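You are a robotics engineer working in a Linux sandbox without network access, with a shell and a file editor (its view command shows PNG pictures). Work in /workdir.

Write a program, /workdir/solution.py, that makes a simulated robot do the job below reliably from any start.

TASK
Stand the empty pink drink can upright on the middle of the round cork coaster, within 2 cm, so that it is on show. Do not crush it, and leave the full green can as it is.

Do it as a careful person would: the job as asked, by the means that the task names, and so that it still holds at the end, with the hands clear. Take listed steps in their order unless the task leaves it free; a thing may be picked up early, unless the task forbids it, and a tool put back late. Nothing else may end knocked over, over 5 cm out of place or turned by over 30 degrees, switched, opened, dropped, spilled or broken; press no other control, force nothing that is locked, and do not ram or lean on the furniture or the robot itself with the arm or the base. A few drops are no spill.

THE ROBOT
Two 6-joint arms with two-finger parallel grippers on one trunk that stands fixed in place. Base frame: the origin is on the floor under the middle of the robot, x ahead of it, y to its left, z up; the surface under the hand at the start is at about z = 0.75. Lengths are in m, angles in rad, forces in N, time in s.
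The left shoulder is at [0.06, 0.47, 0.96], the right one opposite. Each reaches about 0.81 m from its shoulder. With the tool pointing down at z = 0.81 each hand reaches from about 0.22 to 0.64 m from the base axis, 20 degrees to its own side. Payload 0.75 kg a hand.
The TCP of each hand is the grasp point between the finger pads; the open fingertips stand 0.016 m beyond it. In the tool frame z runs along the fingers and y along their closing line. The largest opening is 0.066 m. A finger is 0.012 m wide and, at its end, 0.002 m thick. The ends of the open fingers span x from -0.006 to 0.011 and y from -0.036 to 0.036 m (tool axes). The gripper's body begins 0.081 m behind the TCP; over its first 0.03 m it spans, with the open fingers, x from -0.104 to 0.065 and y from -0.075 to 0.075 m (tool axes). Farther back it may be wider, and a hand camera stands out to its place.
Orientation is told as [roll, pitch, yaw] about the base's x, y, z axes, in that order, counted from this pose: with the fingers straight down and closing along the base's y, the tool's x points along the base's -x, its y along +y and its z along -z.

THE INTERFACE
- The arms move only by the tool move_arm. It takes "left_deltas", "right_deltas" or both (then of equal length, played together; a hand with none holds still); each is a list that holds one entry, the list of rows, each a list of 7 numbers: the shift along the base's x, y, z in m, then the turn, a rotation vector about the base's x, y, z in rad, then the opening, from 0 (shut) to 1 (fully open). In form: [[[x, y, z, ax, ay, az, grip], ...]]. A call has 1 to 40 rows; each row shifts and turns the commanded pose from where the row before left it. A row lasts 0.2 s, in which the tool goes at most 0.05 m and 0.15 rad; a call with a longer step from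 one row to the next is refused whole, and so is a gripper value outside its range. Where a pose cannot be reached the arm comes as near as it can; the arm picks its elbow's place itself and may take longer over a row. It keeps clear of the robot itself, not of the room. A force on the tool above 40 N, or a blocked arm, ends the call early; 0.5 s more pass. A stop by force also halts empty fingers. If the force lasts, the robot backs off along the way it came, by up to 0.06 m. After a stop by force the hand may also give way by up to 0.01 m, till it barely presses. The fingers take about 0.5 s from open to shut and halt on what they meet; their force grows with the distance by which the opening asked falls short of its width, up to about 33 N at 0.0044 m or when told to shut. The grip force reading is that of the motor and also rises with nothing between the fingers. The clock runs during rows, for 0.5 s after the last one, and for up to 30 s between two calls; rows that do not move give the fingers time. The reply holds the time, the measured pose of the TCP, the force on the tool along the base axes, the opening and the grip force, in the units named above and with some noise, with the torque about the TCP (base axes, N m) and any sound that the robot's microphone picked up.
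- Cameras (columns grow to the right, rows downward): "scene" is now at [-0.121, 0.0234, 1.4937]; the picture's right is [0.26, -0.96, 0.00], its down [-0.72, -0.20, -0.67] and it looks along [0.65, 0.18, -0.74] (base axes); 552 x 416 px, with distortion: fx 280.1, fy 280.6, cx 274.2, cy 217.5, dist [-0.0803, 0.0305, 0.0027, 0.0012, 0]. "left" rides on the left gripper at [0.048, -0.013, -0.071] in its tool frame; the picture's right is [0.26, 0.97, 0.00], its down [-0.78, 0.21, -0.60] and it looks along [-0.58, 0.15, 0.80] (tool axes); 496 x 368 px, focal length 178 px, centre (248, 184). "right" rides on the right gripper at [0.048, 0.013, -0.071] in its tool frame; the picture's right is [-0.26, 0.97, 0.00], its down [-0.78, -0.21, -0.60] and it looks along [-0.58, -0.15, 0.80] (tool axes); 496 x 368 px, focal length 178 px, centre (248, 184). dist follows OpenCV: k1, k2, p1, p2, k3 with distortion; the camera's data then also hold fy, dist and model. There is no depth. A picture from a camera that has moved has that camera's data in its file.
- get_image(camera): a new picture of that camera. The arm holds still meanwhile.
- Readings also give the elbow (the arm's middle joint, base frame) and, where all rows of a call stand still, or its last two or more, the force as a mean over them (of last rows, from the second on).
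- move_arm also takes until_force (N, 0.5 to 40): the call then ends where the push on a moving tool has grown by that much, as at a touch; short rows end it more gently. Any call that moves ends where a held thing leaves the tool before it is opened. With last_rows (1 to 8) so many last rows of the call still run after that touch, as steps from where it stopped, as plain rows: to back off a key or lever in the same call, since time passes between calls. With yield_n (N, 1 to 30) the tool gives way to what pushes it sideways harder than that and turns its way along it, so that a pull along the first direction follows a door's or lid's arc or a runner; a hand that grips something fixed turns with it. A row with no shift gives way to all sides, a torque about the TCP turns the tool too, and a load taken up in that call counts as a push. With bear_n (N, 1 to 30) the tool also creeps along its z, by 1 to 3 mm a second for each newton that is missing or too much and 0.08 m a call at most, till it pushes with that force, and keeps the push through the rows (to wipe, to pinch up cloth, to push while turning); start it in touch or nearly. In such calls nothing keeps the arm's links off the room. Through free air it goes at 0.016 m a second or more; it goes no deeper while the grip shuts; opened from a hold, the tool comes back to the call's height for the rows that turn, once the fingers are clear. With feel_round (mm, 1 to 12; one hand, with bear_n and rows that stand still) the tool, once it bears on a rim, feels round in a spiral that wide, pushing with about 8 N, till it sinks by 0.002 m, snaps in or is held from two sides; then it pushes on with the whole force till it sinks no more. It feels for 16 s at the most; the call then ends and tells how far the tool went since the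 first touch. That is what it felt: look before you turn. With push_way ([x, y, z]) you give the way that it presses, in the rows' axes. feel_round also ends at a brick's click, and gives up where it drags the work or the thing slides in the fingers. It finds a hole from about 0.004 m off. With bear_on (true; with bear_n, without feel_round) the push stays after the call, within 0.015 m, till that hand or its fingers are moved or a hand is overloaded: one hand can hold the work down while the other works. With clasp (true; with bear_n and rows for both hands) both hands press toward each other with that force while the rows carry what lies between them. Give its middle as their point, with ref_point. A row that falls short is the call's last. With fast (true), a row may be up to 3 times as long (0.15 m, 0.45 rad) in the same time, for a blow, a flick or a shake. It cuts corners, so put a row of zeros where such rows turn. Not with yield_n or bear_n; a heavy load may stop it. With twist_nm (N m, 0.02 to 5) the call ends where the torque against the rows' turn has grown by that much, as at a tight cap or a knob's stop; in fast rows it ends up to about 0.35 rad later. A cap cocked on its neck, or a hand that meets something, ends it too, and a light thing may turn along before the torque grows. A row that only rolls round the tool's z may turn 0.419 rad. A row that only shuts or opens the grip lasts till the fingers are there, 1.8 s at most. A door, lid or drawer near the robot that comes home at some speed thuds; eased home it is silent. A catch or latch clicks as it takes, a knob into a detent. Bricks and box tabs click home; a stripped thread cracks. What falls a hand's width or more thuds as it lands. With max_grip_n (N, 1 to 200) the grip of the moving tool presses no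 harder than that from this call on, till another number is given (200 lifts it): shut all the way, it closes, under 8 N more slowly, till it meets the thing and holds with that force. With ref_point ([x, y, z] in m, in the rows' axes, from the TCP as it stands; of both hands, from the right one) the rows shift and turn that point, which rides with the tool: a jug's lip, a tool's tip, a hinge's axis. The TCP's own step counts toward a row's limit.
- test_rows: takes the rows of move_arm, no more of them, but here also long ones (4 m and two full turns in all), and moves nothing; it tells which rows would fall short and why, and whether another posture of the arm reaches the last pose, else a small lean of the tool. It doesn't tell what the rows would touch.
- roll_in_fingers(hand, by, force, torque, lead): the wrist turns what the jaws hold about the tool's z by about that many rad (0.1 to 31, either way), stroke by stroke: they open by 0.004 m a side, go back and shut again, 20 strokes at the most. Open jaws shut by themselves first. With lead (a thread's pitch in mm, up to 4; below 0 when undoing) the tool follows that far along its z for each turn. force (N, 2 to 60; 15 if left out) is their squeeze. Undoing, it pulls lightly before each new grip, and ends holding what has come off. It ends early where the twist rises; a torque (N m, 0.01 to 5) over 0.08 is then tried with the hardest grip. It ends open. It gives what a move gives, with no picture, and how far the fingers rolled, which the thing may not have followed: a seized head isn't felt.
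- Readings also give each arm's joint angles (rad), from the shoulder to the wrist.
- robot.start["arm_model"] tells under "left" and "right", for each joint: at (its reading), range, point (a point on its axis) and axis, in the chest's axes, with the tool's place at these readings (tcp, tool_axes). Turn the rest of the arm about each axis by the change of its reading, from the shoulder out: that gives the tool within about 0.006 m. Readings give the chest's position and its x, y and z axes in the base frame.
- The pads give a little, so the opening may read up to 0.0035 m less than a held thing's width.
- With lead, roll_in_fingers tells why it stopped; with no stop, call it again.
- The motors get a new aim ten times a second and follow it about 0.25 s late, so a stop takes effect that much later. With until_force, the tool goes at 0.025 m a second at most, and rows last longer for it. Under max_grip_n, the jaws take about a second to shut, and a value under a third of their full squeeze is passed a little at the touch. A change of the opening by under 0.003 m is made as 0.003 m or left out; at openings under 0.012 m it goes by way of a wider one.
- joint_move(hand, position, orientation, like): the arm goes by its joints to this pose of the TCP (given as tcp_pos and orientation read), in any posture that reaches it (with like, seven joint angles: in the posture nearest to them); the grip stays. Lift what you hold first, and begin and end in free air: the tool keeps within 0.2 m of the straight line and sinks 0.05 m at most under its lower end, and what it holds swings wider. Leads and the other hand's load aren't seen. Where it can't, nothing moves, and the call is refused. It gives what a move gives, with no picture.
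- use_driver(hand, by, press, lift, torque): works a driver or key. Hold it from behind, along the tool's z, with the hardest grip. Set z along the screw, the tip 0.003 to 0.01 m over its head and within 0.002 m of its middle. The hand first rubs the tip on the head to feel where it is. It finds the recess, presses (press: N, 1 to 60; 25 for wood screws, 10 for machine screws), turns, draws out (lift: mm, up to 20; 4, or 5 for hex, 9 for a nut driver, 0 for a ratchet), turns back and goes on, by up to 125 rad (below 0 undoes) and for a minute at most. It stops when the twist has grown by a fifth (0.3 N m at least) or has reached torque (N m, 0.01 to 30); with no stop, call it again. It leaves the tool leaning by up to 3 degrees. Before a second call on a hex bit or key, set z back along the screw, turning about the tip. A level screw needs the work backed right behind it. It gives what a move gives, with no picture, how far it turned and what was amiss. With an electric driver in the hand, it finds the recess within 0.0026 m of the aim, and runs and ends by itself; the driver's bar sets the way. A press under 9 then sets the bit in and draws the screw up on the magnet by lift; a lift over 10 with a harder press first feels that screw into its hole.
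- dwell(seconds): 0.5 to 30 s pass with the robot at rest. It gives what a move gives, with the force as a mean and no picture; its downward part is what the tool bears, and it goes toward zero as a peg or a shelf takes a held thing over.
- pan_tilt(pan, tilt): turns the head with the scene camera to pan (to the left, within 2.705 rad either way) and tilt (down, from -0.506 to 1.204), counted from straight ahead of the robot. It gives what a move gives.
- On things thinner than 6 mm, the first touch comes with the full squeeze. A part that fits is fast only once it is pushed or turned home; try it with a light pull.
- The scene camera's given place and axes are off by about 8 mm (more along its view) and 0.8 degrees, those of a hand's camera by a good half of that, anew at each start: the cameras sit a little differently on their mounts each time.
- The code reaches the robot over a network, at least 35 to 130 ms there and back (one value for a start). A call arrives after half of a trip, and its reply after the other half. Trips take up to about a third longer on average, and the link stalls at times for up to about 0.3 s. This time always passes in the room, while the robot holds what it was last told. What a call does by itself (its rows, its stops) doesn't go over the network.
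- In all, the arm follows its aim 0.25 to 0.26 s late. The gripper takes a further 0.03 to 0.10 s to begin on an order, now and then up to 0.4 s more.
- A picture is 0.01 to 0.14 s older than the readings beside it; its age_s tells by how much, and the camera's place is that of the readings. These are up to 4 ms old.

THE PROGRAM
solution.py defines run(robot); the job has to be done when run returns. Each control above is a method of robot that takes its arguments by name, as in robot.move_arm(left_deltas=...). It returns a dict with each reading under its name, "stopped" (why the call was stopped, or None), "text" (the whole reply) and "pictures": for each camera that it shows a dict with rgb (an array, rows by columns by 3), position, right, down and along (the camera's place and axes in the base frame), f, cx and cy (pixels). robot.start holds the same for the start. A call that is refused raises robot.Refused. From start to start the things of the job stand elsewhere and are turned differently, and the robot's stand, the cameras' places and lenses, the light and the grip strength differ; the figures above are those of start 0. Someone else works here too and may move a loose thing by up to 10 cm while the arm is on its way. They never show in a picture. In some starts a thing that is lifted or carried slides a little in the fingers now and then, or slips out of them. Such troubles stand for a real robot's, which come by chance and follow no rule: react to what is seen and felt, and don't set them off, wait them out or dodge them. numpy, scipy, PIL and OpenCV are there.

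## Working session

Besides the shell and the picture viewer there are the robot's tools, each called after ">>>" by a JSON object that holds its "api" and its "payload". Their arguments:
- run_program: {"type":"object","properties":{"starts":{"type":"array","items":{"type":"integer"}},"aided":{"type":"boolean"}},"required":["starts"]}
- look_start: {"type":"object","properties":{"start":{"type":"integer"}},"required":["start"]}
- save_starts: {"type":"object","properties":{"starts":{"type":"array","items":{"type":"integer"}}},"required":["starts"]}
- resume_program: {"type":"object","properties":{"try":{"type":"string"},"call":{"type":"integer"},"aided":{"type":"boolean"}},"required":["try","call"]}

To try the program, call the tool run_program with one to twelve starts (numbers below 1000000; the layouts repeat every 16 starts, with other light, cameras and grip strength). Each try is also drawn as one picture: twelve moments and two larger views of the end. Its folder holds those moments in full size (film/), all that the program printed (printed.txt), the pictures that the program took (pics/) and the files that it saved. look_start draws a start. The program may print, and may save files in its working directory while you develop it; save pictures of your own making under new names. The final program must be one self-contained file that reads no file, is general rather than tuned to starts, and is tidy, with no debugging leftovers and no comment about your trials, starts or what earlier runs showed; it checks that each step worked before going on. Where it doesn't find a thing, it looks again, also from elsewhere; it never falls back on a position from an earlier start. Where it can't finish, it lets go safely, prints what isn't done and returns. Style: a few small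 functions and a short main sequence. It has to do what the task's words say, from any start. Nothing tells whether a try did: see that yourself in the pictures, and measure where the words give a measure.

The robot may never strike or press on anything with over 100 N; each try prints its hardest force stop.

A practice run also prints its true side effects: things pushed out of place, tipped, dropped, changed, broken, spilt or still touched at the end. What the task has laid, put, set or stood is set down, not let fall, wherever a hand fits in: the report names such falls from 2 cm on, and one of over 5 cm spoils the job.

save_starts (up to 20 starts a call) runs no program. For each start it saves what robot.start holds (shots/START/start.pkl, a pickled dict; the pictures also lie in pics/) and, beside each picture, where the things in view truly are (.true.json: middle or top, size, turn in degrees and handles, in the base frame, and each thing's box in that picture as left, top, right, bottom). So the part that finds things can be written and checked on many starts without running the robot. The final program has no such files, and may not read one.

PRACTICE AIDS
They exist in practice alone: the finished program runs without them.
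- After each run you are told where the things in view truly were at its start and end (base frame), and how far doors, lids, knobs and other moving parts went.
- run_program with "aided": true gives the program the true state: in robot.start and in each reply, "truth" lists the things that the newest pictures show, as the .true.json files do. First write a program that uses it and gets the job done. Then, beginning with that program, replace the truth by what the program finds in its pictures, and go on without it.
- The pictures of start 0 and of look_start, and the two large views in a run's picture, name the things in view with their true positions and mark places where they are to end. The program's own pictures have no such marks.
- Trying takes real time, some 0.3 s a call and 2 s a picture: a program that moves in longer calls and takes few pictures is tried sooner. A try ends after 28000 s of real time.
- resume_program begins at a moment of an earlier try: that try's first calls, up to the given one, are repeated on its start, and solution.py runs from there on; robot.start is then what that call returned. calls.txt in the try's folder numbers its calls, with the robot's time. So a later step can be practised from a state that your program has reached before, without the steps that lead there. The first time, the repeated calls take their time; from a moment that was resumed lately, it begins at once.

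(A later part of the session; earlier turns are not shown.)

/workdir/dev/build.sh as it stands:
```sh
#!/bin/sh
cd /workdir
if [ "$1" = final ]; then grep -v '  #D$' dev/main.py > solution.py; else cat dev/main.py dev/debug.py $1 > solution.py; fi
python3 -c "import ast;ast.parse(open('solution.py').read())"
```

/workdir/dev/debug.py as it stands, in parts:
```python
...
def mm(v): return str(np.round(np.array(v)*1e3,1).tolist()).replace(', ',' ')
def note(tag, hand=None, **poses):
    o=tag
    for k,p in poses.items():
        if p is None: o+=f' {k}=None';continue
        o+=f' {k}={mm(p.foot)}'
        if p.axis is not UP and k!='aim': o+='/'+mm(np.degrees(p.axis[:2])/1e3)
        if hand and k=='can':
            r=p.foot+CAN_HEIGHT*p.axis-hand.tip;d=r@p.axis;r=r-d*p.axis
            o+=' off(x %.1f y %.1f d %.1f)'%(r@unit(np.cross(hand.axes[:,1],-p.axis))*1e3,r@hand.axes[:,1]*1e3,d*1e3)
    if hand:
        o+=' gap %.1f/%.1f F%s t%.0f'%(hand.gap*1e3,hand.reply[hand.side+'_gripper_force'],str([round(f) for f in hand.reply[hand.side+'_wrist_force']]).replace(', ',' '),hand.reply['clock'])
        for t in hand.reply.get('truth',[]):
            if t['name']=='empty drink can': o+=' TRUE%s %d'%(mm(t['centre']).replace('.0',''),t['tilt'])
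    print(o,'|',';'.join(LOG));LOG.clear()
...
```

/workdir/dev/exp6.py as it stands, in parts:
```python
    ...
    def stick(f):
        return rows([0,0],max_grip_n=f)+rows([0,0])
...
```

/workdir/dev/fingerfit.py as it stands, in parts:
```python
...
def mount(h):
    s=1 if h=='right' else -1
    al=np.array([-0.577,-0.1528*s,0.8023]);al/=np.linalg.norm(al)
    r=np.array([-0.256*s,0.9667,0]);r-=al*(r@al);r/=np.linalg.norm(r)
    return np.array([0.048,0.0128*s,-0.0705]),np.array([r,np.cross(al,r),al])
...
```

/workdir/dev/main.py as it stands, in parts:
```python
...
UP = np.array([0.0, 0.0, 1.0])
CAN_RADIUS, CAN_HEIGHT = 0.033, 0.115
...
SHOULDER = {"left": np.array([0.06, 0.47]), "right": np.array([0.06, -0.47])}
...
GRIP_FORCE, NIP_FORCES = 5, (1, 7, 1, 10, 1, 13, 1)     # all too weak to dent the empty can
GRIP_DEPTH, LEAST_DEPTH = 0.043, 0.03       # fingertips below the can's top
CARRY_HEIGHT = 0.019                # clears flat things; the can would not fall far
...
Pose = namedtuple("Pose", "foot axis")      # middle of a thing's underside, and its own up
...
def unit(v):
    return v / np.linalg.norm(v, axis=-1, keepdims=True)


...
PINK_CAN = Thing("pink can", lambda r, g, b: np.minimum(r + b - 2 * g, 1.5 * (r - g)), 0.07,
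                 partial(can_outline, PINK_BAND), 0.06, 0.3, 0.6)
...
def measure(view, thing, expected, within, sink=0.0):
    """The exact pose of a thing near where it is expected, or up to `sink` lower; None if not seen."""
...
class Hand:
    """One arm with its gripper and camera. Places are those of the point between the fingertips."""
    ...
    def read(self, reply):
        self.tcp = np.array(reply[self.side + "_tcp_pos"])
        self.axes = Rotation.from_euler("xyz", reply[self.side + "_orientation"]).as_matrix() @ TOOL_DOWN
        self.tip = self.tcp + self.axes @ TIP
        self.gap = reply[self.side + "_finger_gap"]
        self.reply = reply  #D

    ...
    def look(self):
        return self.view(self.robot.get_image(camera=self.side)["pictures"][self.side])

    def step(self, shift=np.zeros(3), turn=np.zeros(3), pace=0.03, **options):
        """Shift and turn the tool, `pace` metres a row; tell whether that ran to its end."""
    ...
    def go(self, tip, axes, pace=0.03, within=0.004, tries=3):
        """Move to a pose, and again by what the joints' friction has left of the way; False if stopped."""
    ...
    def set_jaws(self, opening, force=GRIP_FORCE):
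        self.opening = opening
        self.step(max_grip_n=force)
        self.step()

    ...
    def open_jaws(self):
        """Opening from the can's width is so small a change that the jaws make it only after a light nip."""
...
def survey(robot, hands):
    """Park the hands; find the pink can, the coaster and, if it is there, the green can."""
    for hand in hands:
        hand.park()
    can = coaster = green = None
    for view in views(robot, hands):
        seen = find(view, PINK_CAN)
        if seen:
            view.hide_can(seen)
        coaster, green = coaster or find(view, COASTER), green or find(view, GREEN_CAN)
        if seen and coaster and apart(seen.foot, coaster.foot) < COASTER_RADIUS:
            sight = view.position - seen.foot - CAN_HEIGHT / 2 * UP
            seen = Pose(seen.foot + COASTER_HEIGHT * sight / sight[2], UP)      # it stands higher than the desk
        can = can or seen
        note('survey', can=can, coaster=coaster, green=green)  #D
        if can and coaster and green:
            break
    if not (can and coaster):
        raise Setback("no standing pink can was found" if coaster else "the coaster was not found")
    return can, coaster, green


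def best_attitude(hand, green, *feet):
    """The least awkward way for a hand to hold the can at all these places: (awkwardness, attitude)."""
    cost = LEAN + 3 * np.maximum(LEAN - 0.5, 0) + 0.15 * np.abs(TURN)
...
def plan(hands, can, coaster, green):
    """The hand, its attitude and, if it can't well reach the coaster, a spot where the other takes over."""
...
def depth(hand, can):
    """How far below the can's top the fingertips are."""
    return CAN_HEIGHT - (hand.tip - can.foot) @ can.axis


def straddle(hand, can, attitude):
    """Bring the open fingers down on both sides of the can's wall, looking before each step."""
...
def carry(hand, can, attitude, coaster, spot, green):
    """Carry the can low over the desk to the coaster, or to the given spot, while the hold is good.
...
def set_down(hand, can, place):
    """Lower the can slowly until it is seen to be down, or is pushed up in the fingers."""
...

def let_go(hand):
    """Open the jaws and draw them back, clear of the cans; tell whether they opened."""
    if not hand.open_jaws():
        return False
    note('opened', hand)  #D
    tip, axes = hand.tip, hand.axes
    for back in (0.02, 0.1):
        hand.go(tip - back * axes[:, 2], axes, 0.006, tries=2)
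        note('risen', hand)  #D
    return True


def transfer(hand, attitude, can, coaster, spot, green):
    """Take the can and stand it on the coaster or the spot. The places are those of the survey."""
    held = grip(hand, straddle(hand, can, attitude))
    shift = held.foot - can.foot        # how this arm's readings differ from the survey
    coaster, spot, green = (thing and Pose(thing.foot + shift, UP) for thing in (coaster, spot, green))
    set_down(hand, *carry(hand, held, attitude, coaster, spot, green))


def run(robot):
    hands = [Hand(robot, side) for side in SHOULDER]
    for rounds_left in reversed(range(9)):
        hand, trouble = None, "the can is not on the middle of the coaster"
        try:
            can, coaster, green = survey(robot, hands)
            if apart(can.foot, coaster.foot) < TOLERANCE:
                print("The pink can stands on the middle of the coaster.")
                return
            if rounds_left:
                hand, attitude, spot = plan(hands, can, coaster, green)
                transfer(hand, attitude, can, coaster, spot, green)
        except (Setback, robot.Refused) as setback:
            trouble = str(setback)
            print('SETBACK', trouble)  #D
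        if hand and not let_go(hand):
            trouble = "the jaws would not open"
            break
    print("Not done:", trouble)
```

```bash
cd /workdir && grep -v '^coaster' runs/022_start152/log.txt | awk '/injected/{f=1} f' | cut -c1-170 | sed -n '8,36p'; echo; grep -v '^coaster' runs/022_start154/log.txt | awk '/injected/{f=1} f' | cut -c1-170 | sed -n '5,16p'; ls runs/022_start152/pics/*.png | sed 's/.*pics.//' | tr '\n' ' ' | cut -c1-900
```

```text
held can=[429.0 176.6 766.0]/[1.0 2.1] off(x -0.2 y 0.0 d 41.2) aim=[428.8 176.7 766.6] gap 64.6/4.4 F[15 -11 -3] t38 TRUE[431 182 823] 1 | pink can 0.73 0.95
held can=[430.4 175.3 764.5]/[0.5 2.7] off(x -0.3 y 0.0 d 41.2) aim=[428.8 176.7 759.7] gap 64.6/4.8 F[0 0 -1] t40 TRUE[432 181 821] 1 | pink can 0.73 0.93
held can=[429.6 176.9 753.1]/[1.0 2.2] off(x -0.2 y -0.0 d 41.3) aim=[428.8 176.7 752.7] gap 64.6/4.3 F[3 -2 5] t43 TRUE[431 182 810] 1 | pink can 0.74 0.92
NIP 1 0.0646
opened gap 65.9/0.1 F[-2 1 3] t47 TRUE[431 183 808] 1 | 
risen gap 65.9/0.1 F[4 -4 -7] t50 TRUE[429 185 808] 1 | 
risen gap 65.9/0.0 F[-1 0 -9] t54 TRUE[428 185 807] 0 | 
survey can=[437.7 183.9 750.0] coaster=[479.8 248.4 750.0] green=[480.0 -160.0 750.0] | pink can 0.72 0.88;coaster 1.00 1.00;green 0.64
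PLAN left cost 0.15 lean/turn [-0.15  0.  ] None
straddle 0 can=[426.7 174.6 753.9]/[-0.2 2.6] off(x -38.2 y -10.2 d -62.3) gap 65.9/0.1 F[-11 9 0] t61 TRUE[428 185 807] 0 | cal 1.00 [-5.7 6.0 5.7];pink can 0.65 0.91
straddle 1 can=[426.4 176.1 753.8]/[0.1 2.6] off(x -5.7 y 0.5 d -33.0) gap 65.9/0.1 F[-12 10 0] t62 TRUE[428 185 807] 0 | cal 1.00 [-5.7 5.9 5.7];pink can 0.59 0.86
straddle 2 can=[426.8 177.0 754.3]/[0.0 2.4] off(x 2.4 y 1.1 d -11.9) gap 65.9/0.1 F[-2 -1 4] t65 TRUE[428 185 807] 0 | cal 1.00 [-5.7 5.9 5.6];pink can 0.60 0.88
straddle 3 can=[426.7 177.2 752.3]/[0.2 2.6] off(x 1.4 y 0.1 d -0.4) gap 65.9/0.0 F[2 -2 6] t67 TRUE[428 185 807] 0 | cal 0.99 [-5.7 5.9 5.7];pink can 0.63 0.86
straddle 4 can=[427.3 178.2 752.1]/[0.0 2.5] off(x 0.9 y 0.0 d 18.8) gap 65.9/0.1 F[4 -2 7] t70 TRUE[428 185 807] 0 | cal 1.00 [-5.7 5.9 5.7];pink can 0.68 0.89
straddle 5 can=[427.6 179.4 751.0]/[0.1 2.4] off(x 0.0 y -0.1 d 41.8) gap 65.9/0.0 F[4 -2 5] t72 TRUE[428 185 807] 0 | cal 1.00 [-5.7 5.9 5.7];pink can 0.81 0.93
shut can=[428.0 179.0 750.0]/[0.1 2.3] off(x -0.2 y -0.0 d 41.4) gap 65.0/4.2 F[4 -2 7] t74 TRUE[428 185 807] 0 | pink can 0.75 0.92
held can=[427.1 179.3 764.2]/[0.0 -0.1] off(x -0.3 y -0.0 d 41.4) aim=[428.0 179.0 769.0] gap 64.6/4.9 F[-1 1 -9] t78 TRUE[428 182 822] 3 | pink can 0.76 0.95
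held can=[443.2 204.2 767.6]/[-0.1 0.2] off(x -0.4 y -0.0 d 41.5) aim=[443.4 204.5 766.1] gap 64.6/4.5 F[15 -11 -4] t81 TRUE[444 208 826] 2 | pink can 0.75 0.95
held can=[458.6 229.2 768.9]/[-0.1 0.2] off(x -0.2 y 0.0 d 42.1) aim=[460.4 228.7 766.7] gap 64.6/4.6 F[-5 2 -7] t82 TRUE[459 232 826] 3 | pink can 0.77 0.92
held can=[475.9 243.3 769.4]/[-0.6 0.2] off(x -0.2 y 0.1 d 42.1) aim=[472.4 244.4 765.6] gap 64.6/5.0 F[1 -1 6] t86 TRUE[475 246 827] 3 | pink can 0.77 0.93
held can=[472.6 242.8 760.4]/[0.3 0.2] off(x -0.2 y 0.1 d 42.1) aim=[473.6 243.4 760.0] gap 64.6/4.2 F[2 -1 6] t87 TRUE[473 246 818] 3 | pink can 0.76 0.88
held can=[473.7 243.1 756.2]/[0.0 1.1] off(x 0.7 y 0.0 d 44.9) aim=[473.6 243.4 753.0] gap 65.0/5.3 F[4 -1 10] t90 TRUE[474 247 814] 2 | pink can 0.75 0.91
NIP 1 0.065
opened gap 65.9/0.1 F[-3 2 4] t94 TRUE[472 247 814] 0 | 
risen gap 65.9/0.1 F[-1 1 -10] t97 TRUE[469 249 832] 2 | 
risen gap 65.9/0.0 F[17 -9 1] t102 TRUE[463 252 918] 3 | 
survey can=None coaster=[478.9 248.5 750.0] green=[480.0 -160.0 750.0] | pink can 0.47 0.47;coaster 1.00 1.00;green 0.65
survey can=None coaster=[478.9 248.5 750.0] green=[480.0 -160.0 750.0] | pink can 0.43 0.48
survey can=None coaster=[478.9 248.5 750.0] green=[480.0 -160.0 750.0] | pink can 0.49 0.45

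held can=[499.7 -28.1 764.4]/[0.7 -1.5] off(x -1.4 y 0.1 d 40.5) aim=[502.0 -26.8 771.2] gap 63.6/3.7 F[16 16 -5] t44 TRUE[499 -32 820] 1 | pink can 1.00 0.92
held can=[502.4 -25.6 773.7]/[-0.2 -2.6] off(x -2.0 y -0.1 d 39.8) aim=[502.0 -26.8 774.1] gap 63.6/3.5 F[21 19 -4] t45 TRUE[500 -31 830] 1 | pink can 0.98 0.86
held can=[483.8 -5.7 775.5]/[-0.4 -2.4] off(x -2.6 y -0.3 d 38.9) aim=[482.7 -3.0 774.1] gap 63.6/3.7 F[-1 -4 -6] t47 TRUE[481 -11 833] 1 | pink can 0.99 0.92
held can=[465.4 21.0 780.6]/[-1.3 -3.5] off(x -2.0 y -0.1 d 39.8) aim=[464.7 17.5 772.9] gap 63.6/3.2 F[-4 -5 4] t51 TRUE[462 15 837] 2 | pink can 0.98 1.00
held can=[462.9 18.0 762.6]/[-0.3 -2.2] off(x -2.3 y -0.1 d 39.4) aim=[462.2 20.5 763.6] gap 63.6/3.5 F[-8 -10 3] t53 TRUE[461 13 819] 1 | pink can 0.98 0.98
held can=[462.4 23.5 757.7]/[-0.6 -3.3] off(x -2.5 y -0.0 d 41.7) aim=[462.2 20.5 756.6] gap 64.0/3.1 F[6 8 3] t56 TRUE[460 18 814] 2 | pink can 0.98 0.98
NIP 1 0.064
opened gap 65.9/0.0 F[-1 -1 0] t61 TRUE[460 18 813] 1 | 
risen gap 65.9/0.0 F[5 6 -8] t64 TRUE[461 17 813] 1 | 
risen gap 65.9/0.1 F[15 19 -2] t69 TRUE[507 -33 782] 90 | 
survey can=None coaster=[421.6 55.7 750.0] green=[472.0 -264.0 750.0] | pink can 0.37 0.38;coaster 0.91 1.00;green 0.55
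survey can=None coaster=[421.6 55.7 750.0] green=[472.0 -264.0 750.0] | pink can 0.42 0.41
000_left.png 000_right.png 000_scene.png 005_scene.png 007_left.png 010_left.png 012_left.png 016_left.png 018_left.png 020_left.png 024_left.png 028_left.png 031_left.png 033_left.png 035_left.png 038_left.png 040_left.png 042_left.png 046_left.png 049_left.png 062_scene.png 064_left.png 066_left.png 070_left.png 072_left.png 075_left.png 077_left.png 080_left.png 085_left.png 088_left.png 091_left.png 095_left.png 098_left.png 101_left.png 114_scene.png 116_scene.png 118_scene.png 119_left.png 120_right.png 122_scene.png 124_scene.png 126_scene.png 127_left.png 128_right.png 130_scene.png 132_scene.png 134_scene.png 136_left.png 139_left.png 142_left.png 145_left.png 152_scene.png 154_scene.png 156_scene.png 157_left.png 158_right.png 160_scene.png 162_scene.png 164_scene.png 165_left.png 166_right.png 168_scene.png 170_scene.png 172_scene.png 173_left.png 174_right.png 176_scene.png 1
```

```bash
cd /workdir && python3 -c "
import json
for i in (0,8,10):
    for t in json.load(open(f'shots/{i}/pics/000_scene.true.json'))['things']:
        if 'can' in t['name']: print(t)
"; cat dev/exp3.py | head -40; cat > dev/exp10.py <<'EOF'

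def _run(robot):
    hands=[Hand(robot,s) for s in SHOULDER]
    for _ in range(3):
        can,coaster,green=survey(robot,hands)
        hand,att,spot=plan(hands,can,coaster,green)
        try:
            can=straddle(hand,can,att);break
        except Setback: let_go(hand)
    def tr():
        hand.step()
        r=robot.get_image(camera=hand.side)
        t=[t for t in r['truth'] if t['name']=='empty drink can'][0]
        return t
    for k in range(16):
        hand.set_jaws(0.0);g=hand.gap*1e3;f=hand.reply[hand.side+'_gripper_force']
        t=tr();yaw=np.degrees(np.arctan2(hand.axes[1,1],hand.axes[0,1]))
        ok=hand.open_jaws();g2=hand.gap*1e3
        tip,axes=hand.tip,hand.axes
        hand.go(tip+0.008*can.axis,axes,0.004,within=0.002);up=(hand.tip-tip)[2]*1e3
        t2=tr()
        print('R rel %.1f gap %.1f/%.1f open %.1f up %.1f can up %.1f tilt %s turn %s'%((t['turn']-yaw)%360,g,f,g2,up,(t2['centre'][2]-t['centre'][2])*1e3,t2['tilt'],t2['turn']-t['turn']))
        can=measure(hand.look(),PINK_CAN,can,0.01) or can
        turn=Rotation.from_rotvec(can.axis*np.radians(3)).as_matrix()
        hand.go(np.r_[can.foot[:2],0]+(CAN_HEIGHT-GRIP_DEPTH)*can.axis*[1,1,0]+tip[2]*UP,turn@axes,0.004,within=0.002)
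    let_go(hand)
EOF
dev/build.sh dev/exp10.py
```

```text
{'name': 'empty drink can', 'centre': [0.374, -0.145, 0.807], 'size': [0.066, 0.064, 0.115], 'yaw': -16.0, 'tilt': 0, 'foot_top_z': [0.75, 0.865], 'box': [352, 244, 382, 281]}
{'name': 'drink can', 'centre': [0.415, -0.25, 0.807], 'size': [0.066, 0.066, 0.115], 'yaw': -90.0, 'tilt': 0, 'foot_top_z': [0.75, 0.865], 'box': [387, 241, 419, 277]}
{'name': 'empty drink can', 'centre': [0.36, 0.046, 0.807], 'size': [0.066, 0.064, 0.115], 'yaw': -170.0, 'tilt': 0, 'foot_top_z': [0.75, 0.865], 'box': [298, 180, 321, 213]}
{'name': 'drink can', 'centre': [0.465, -0.155, 0.807], 'size': [0.066, 0.066, 0.115], 'yaw': -90.0, 'tilt': 0, 'foot_top_z': [0.75, 0.865], 'box': [358, 170, 385, 203]}
{'name': 'empty drink can', 'centre': [0.556, -0.103, 0.807], 'size': [0.066, 0.064, 0.115], 'yaw': 77.0, 'tilt': 0, 'foot_top_z': [0.75, 0.865], 'box': [354, 193, 379, 226]}
{'name': 'drink can', 'centre': [0.467, -0.25, 0.807], 'size': [0.066, 0.066, 0.115], 'yaw': -90.0, 'tilt': 0, 'foot_top_z': [0.75, 0.865], 'box': [397, 222, 428, 257]}

def truth(robot_reply):
    return [(t['centre'],t['tilt'],t['yaw']) for t in robot_reply.get('truth',[]) if t['name']=='empty drink can']
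def mm(v): return np.round(np.array(v)*1e3,1)
def run(robot):
    np.set_printoptions(suppress=True,linewidth=200)
    v=View(robot.start['pictures']['scene']); can=locate(v,PINK_CAN)
    hands={s:Hand(robot,s) for s in SHOULDER}
    side=min(SHOULDER,key=lambda s:np.linalg.norm(can.foot[:2]-SHOULDER[s]));h=hands[side]
    for s,o in hands.items():
        if s!=side: p=np.array([0.3,SHOULDER[s][1]*0.85,1.0]);o.go(p,o.facing(p,0))
    LEAN=0.15
    def obs(tag):
        nonlocal can
        LOG.clear();c=locate(h.look(),PINK_CAN,can.foot)
        if c: can=c
        top=can.foot+CAN_HEIGHT*can.axis
        print(tag,mm(top),mm((top-h.tip)@h.axes),'dz',mm(top[2]-h.tip[2]),np.degrees(can.axis[:2]).round(1),'ay %.1f'%np.degrees(can.axis@h.axes[:,1]),'gap',h.gap,h.reply[side+'_gripper_force'],h.reply[side+'_wrist_force'],'%.2f %.2f'%LOG[-1][1:3],truth(h.reply),(h.reply['stopped'] or '')[:60])
    def aim(d,pace=0.03,back=0,n=1):
        A=Rotation.align_vectors([can.axis],[UP])[0].as_matrix()@h.facing(can.foot,LEAN)
        for _ in range(n): h.go(can.foot+(CAN_HEIGHT+d)*can.axis+back*A[:,0],A,pace)
    aim(0.07,back=0.04);obs('hover')
    aim(0.04,back=0.01);obs('hover')
    aim(0.02);obs('hover')
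    for force in [4,7]:
        for d,n in [(0.008,2),(0,3),(-0.006,2),(-0.012,1),(-0.018,1),(-0.024,1),(-0.032,1)]:
            aim(d,0.003,n=n);obs('aim %g'%d)
        h.grip=0;h.step(max_grip_n=force);h.step();obs('SHUT %g'%force)
        h.step(np.array([0,0,0.035]),pace=0.005);obs('lifted')
        h.read(robot.dwell(seconds=5));obs('lifted')
        h.step(np.array([0,0,-0.025]),pace=0.005);obs('down')
        h.step(np.array([0,0,-0.01]),pace=0.005);obs('down')
        h.grip=1;h.step();obs('open')
        h.step(np.array([0,0,0.03]),pace=0.005);obs('up')
        h.step(np.array([0,0,0.05]),pace=0.01);obs('up')
        aim(0.02);obs('hover')
```

```bash
cd /workdir && sed -i "s/\['turn'\]/['yaw']/g" dev/exp10.py && dev/build.sh dev/exp10.py
```

```text
(no output)
```

>>> {"api": "run_program", "payload": {"starts": [152,140], "aided": true}}

```text
start 152: the program ran to its end; ended at 296 s after 287 calls; force stops 0; side effects: none; picture: runs/023_start152/film.png
truly, at the start (base frame, m): empty drink can middle [0.36, 0.046, 0.807], turned -170.0 degrees; coaster top [0.472, 0.247, 0.756], turned -19.0 degrees; drink can middle [0.465, -0.155, 0.807], turned -90.0 degrees; coaster middle [0.472, 0.247, 0.753], turned -19.0 degrees; blue phone middle [0.622, 0.305, 0.754], turned 11.0 degrees; pen middle [0.583, 0.05, 0.755], turned -88.0 degrees; earbud case lid middle [0.605, -0.1, 0.771], turned to -0.0 degrees (shut 0.0, open 105.0); desk lamp middle [0.546, 0.692, 0.955], turned 85.0 degrees; earbud case middle [0.605, -0.1, 0.758], turned -98.0 degrees; yellow pencil middle [0.642, 0.598, 0.828], turned -86.0 degrees; pen pot middle [0.628, 0.585, 0.799], turned -90.0 degrees; buckle watch strap middle [0.623, 0.168,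 0.752], turned to 0.9 degrees (shut -20.0, open 75.0); long watch strap middle [0.627, 0.05, 0.752], turned to 0.8 degrees (shut -20.0, open 75.0); red usb stick middle [0.615, -0.176, 0.754], turned 45.0 degrees; smart watch middle [0.625, 0.115, 0.755], turned 2.0 degrees; desk lamp switch middle [0.486, 0.74, 0.772], slid to -0.0 (shut 0.0, open 0.002)
truly, at the end (base frame, m): empty drink can middle [0.355, 0.024, 0.807], turned -150.0 degrees; coaster top [0.472, 0.247, 0.756], turned -19.0 degrees; drink can middle [0.465, -0.155, 0.807], turned -90.0 degrees; pen middle [0.583, 0.05, 0.755], turned -88.0 degrees; socket block switch middle [0.378, -0.65, 0.791], turned to 7.0 degrees (shut -7.0, open 7.0); coaster middle [0.472, 0.247, 0.753], turned -19.0 degrees; earbud case lid middle [0.605, -0.1, 0.771], turned to -0.0 degrees (shut 0.0, open 105.0); long watch strap middle [0.627, 0.05, 0.752], turned to 0.8 degrees (shut -20.0, open 75.0); earbud case middle [0.605, -0.1, 0.758], turned -98.0 degrees; smart watch middle [0.625, 0.115, 0.755], turned 2.0 degrees; buckle watch strap middle [0.623, 0.168, 0.752], turned to 0.9 degrees (shut -20.0, open 75.0); mouse dock plug middle [0.534, -0.65, 0.805], turned -90.0 degrees; paint brush middle [0.617, -0.315, 0.758], turned -99.0 degrees; red usb stick middle [0.615, -0.176, 0.754], turned 45.0 degrees; mouse dock lead middle [0.603, -0.557, 0.763]; control key middle [0.709, 0.002, 0.776], slid to -0.0 (shut 0.0, open 0.004)
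truly, parts that move: earbud case lid turns from 0 (shut) to 105 (open) degrees: -0 at the start, -0 to -0 on the way, -0 at the end; buckle watch strap turns from -20 (shut) to 75 (open) degrees: 0.9 at the start, 0.9 to 0.9 on the way, 0.9 at the end; long watch strap turns from -20 (shut) to 75 (open) degrees: 0.8 at the start, 0.8 to 0.8 on the way, 0.8 at the end; desk lamp switch slides from 0 (shut) to 2 (open) mm: -0 at the start, -0 to -0 on the way, -0 at the end; socket block switch turns from -7 (shut) to 7 (open) degrees: 7 at the start, 7 to 7 on the way, 7 at the end; control key slides from 0 (shut) to 4 (open) mm: -0 at the start, -0 to -0 on the way, -0 at the end; system key slides from 0 (shut) to 4 (open) mm: -0 at the start, -0 to -0 on the way, -0 at the end; alt key slides from 0 (shut) to 4 (open) mm: -0 at the start, -0 to -0 on the way, -0 at the end
PLAN left cost 0.15 lean/turn [-0.15  0.  ] None

start 140: the program ran to its end; ended at 280 s after 291 calls; force stops 0; side effects: can tipped; picture: runs/023_start140/film.png
truly, at the start (base frame, m): empty drink can middle [0.369, 0.076, 0.807], turned -82.0 degrees; coaster top [0.34, 0.202, 0.756], turned 128.0 degrees; drink can middle [0.415, -0.089, 0.807], turned -90.0 degrees; coaster middle [0.34, 0.202, 0.753], turned 128.0 degrees; pen middle [0.533, 0.05, 0.755], turned -88.0 degrees; earbud case lid middle [0.555, -0.1, 0.771], turned to -0.0 degrees (shut 0.0, open 105.0); earbud case middle [0.555, -0.1, 0.758], turned -98.0 degrees; long watch strap middle [0.577, 0.05, 0.752], turned to 0.8 degrees (shut -20.0, open 75.0); blue phone middle [0.572, 0.305, 0.754], turned 11.0 degrees; smart watch middle [0.575, 0.115, 0.755], turned 2.0 degrees; red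 usb stick middle [0.565, -0.176, 0.754], turned 45.0 degrees; desk lamp middle [0.496, 0.692, 0.955], turned 85.0 degrees; buckle watch strap middle [0.573, 0.168, 0.752], turned to 0.9 degrees (shut -20.0, open 75.0); blue pencil middle [0.579, 0.599, 0.819], turned -86.0 degrees; yellow pencil middle [0.592, 0.598, 0.828], turned -86.0 degrees; system key middle [0.658, -0.021, 0.776], slid to -0.0 (shut 0.0, open 0.004)
truly, at the end (base frame, m): empty drink can middle [0.353, -0.025, 0.782], turned -16.0 degrees; coaster top [0.34, 0.202, 0.756], turned 128.0 degrees; drink can middle [0.415, -0.089, 0.807], turned -90.0 degrees; coaster middle [0.34, 0.202, 0.753], turned 128.0 degrees; pen middle [0.533, 0.05, 0.755], turned -88.0 degrees; long watch strap middle [0.577, 0.05, 0.752], turned to 0.8 degrees (shut -20.0, open 75.0); smart watch middle [0.575, 0.115, 0.755], turned 2.0 degrees; socket block switch middle [0.328, -0.65, 0.791], turned to 7.0 degrees (shut -7.0, open 7.0); earbud case lid middle [0.555, -0.1, 0.771], turned to -0.0 degrees (shut 0.0, open 105.0); buckle watch strap middle [0.573, 0.168, 0.752], turned to 0.9 degrees (shut -20.0, open 75.0); earbud case middle [0.555, -0.1, 0.758], turned -98.0 degrees; mouse dock plug middle [0.484, -0.65, 0.805], turned -90.0 degrees; control key middle [0.659, 0.002, 0.776], slid to -0.0 (shut 0.0, open 0.004); system key middle [0.658, -0.021, 0.776], slid to -0.0 (shut 0.0, open 0.004); paint brush middle [0.567, -0.315, 0.758], turned -99.0 degrees; alt key middle [0.657, -0.045, 0.776], slid to -0.0 (shut 0.0, open 0.004)
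truly, parts that move: earbud case lid turns from 0 (shut) to 105 (open) degrees: -0 at the start, -0 to -0 on the way, -0 at the end; long watch strap turns from -20 (shut) to 75 (open) degrees: 0.8 at the start, 0.8 to 0.8 on the way, 0.8 at the end; buckle watch strap turns from -20 (shut) to 75 (open) degrees: 0.9 at the start, 0.9 to 0.9 on the way, 0.9 at the end; system key slides from 0 (shut) to 4 (open) mm: -0 at the start, -0 to -0 on the way, -0 at the end; socket block switch turns from -7 (shut) to 7 (open) degrees: 7 at the start, 7 to 7 on the way, 7 at the end; second control key slides from 0 (shut) to 4 (open) mm: -0 at the start, -0 to -0 on the way, -0 at the end; control key slides from 0 (shut) to 4 (open) mm: -0 at the start, -0 to -0 on the way, -0 at the end; alt key slides from 0 (shut) to 4 (open) mm: -0 at the start, -0 to -0 on the way, -0 at the end
PLAN left cost 0.15 lean/turn [-0.15  0.  ] None
```

```bash
cd /workdir && grep -h -E '^(R|NIP [^1])' runs/023_start152/log.txt; echo; grep -h -E '^(R|NIP [^1])' runs/023_start140/log.txt
```

```text
R rel 156.7 gap 64.6/4.1 open 65.9 up 2.3 can up 1.0 tilt 0 turn 0.0
R rel 157.7 gap 64.6/4.4 open 65.9 up 7.8 can up 1.0 tilt 0 turn 0.0
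R rel 160.5 gap 64.3/3.5 open 65.9 up 3.1 can up 0.0 tilt 0 turn 1.0
R rel 162.6 gap 64.3/3.4 open 65.9 up 6.5 can up -1.0 tilt 0 turn 1.0
R rel 162.3 gap 64.0/4.0 open 65.9 up 3.8 can up -1.0 tilt 0 turn 0.0
R rel 163.3 gap 63.7/5.2 open 65.9 up 5.4 can up -1.0 tilt 0 turn 0.0
R rel 161.2 gap 64.3/3.5 open 65.9 up 4.6 can up -1.0 tilt 0 turn 0.0
R rel 158.8 gap 64.6/4.0 open 65.9 up 6.8 can up -1.0 tilt 0 turn 1.0
R rel 157.1 gap 60.2/5.8 open 65.9 up 4.7 can up -1.0 tilt 0 turn 0.0
R rel 153.2 gap 55.7/4.1 open 65.9 up 3.9 can up -1.0 tilt 0 turn 0.0
R rel 150.3 gap 56.6/5.8 open 65.9 up 6.5 can up -1.0 tilt 0 turn 0.0
R rel 144.4 gap 21.8/3.1 open 65.9 up 4.0 can up -3.0 tilt 0 turn -2.0
R rel 138.9 gap 0.0/0.1 open 65.6 up 4.9 can up 0.0 tilt 0 turn 0.0
R rel 135.6 gap 0.0/9.3 open 65.9 up 12.8 can up 0.0 tilt 0 turn 0.0
R rel 133.0 gap 0.0/0.0 open 65.9 up 4.8 can up 0.0 tilt 0 turn 0.0
R rel 129.9 gap 0.0/20.9 open 65.9 up 4.8 can up 0.0 tilt 0 turn 0.0

R rel 241.6 gap 64.0/4.8 open 66.1 up 4.0 can up 0.0 tilt 0 turn 1.0
R rel 239.4 gap 64.8/4.2 open 66.1 up 6.5 can up 0.0 tilt 0 turn -1.0
R rel 237.2 gap 64.8/3.7 open 66.1 up 10.9 can up 0.0 tilt 0 turn 0.0
R rel 235.2 gap 64.8/4.4 open 66.1 up 4.5 can up 1.0 tilt 0 turn -2.0
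R rel 232.1 gap 64.8/4.5 open 66.1 up 3.2 can up 1.0 tilt 1 turn 0.0
R rel 230.2 gap 64.8/4.4 open 66.1 up 5.8 can up -1.0 tilt 0 turn -2.0
R rel 223.0 gap 64.4/2.8 open 66.1 up 4.3 can up 1.0 tilt 0 turn -1.0
R rel 219.0 gap 63.7/4.7 open 66.1 up 6.3 can up 0.0 tilt 0 turn 0.0
R rel 218.3 gap 63.7/4.2 open 66.1 up 6.1 can up 0.0 tilt 0 turn 0.0
R rel 216.1 gap 63.7/5.0 open 66.1 up 8.9 can up -1.0 tilt 0 turn 1.0
R rel 213.9 gap 64.4/3.4 open 66.1 up 4.2 can up 0.0 tilt 0 turn 0.0
R rel 210.0 gap 64.4/3.5 open 66.1 up 6.3 can up -1.0 tilt 0 turn -1.0
R rel 205.9 gap 61.6/4.2 open 66.1 up 5.3 can up -1.0 tilt 0 turn 0.0
R rel 201.9 gap 58.4/5.4 open 66.1 up 3.8 can up -1.0 tilt 0 turn 0.0
R rel 199.8 gap 53.9/5.2 open 66.1 up 5.0 can up -1.0 tilt 0 turn 0.0
R rel 193.2 gap 20.6/3.3 open 65.8 up 4.0 can up -28.0 tilt 90 turn 68.0
```

```bash
cd /workdir && python3 - <<'EOF'
s=open('dev/main.py').read()
def rep(a,b):
    global s
    assert s.count(a)==1,a
    s=s.replace(a,b)
a=s.index('def let_go(hand):');b=s.index('def transfer(')
s=s[:a]+'''def slide_off(hand, can):
    """Raise the open fingers off the wall of the standing can; tell whether it stayed behind.

    The can is not quite round and may stick. A twist, made while pressing it down, finds a narrower place.
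    """
    tip, axes = hand.tip, hand.axes
    for _ in range(15):
        hand.go(tip + 0.013 * can.axis, axes, 0.004, within=0.003)
        seen = measure(hand.look(), PINK_CAN, Pose(can.foot + 0.015 * UP, can.axis), 0.005, 0.015)
        note('sliding', hand, can=seen)  #D
        if seen and seen.foot[2] > can.foot[2] + 0.006:
            print('SETBACK stuck')  #D
            hand.go(tip, axes, 0.004, within=0.003)
            if depth(hand, can) > MOST_DEPTH:
                break
            tip, axes = tip - 0.008 * can.axis, Rotation.from_rotvec(0.1 * can.axis).as_matrix() @ axes
            hand.go(tip, axes, 0.002, tries=2)
            note('twisted', hand)  #D
        elif depth(hand, can) > 0.008:
            tip = tip + 0.013 * can.axis
        else:
            return True
    return False


def let_go(hand, can):
    """Open the jaws and draw them up and back, clear of the cans; tell whether they came free."""
    if not hand.open_jaws() or (can and not slide_off(hand, can)):
        return False
    hand.go(hand.tip + 0.045 * (UP - hand.axes[:, 2]), hand.axes, 0.008, tries=2)
    note('risen', hand)  #D
    return True


'''+s[b:]
rep('''            break


def slide_off''','''            break
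    return can


def slide_off''')
rep('''    set_down(hand, *carry(''','''    return set_down(hand, *carry(''')
rep('''GRIP_DEPTH, LEAST_DEPTH = 0.043, 0.03       #''','''LEAST_DEPTH, GRIP_DEPTH, MOST_DEPTH = 0.03, 0.043, 0.07     #''')
rep('''        hand, trouble = None, "the can''','''        hand, placed, trouble = None, None, "the can''')
rep('''                transfer(hand, attitude, can, coaster, spot, green)''','''                placed = transfer(hand, attitude, can, coaster, spot, green)''')
rep('''        if hand and not let_go(hand):
            trouble = "the jaws would not open"''','''        if hand and not let_go(hand, placed):
            trouble = "the jaws do not come off the can"''')
open('dev/main.py','w').write(s)
d=open('dev/debug.py').read()
d=d.replace("o+=' TRUE%s %d'%(mm(t['centre']).replace('.0',''),t['tilt'])","o+=' TRUE%s %d rel %.0f'%(mm(t['centre']).replace('.0',''),t['tilt'],(t['yaw']-np.degrees(np.arctan2(hand.axes[1,1],hand.axes[0,1]))+90+12.857)%25.714-12.857)")
d=d.replace("np.degrees(np.arctan2(hand.axes[1,1],hand.axes[0,1]))+90+12.857","np.degrees(np.arctan2(hand.axes[1,1],hand.axes[0,1]))+12.857")
open('dev/debug.py','w').write(d)
EOF
cat > dev/exp11.py <<'EOF'

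def _run(robot):
    hand=Hand(robot,'left');hand.opening=0.0
    hand.mount=(hand.mount[0]+[-0.0057,0.0059,0.0057],hand.mount[1])
    can=measure(hand.look(),PINK_CAN,Pose(np.array([.4737,.2431,.7562]),unit(np.array([0,.02,1]))),0.005)
    note('start',hand,can=can)
    print('The',let_go(hand,can))
EOF
dev/build.sh dev/exp11.py; awk '$2>86 && $2<96' runs/022_start152/calls.txt
```

```text
82 87.4 s move_arm
83 87.5 s get_image
84 88.9 s move_arm
85 90.1 s move_arm
86 90.1 s get_image
87 91.2 s move_arm
88 92.1 s move_arm
89 93.1 s move_arm
90 94.0 s move_arm
91 95.6 s move_arm
```

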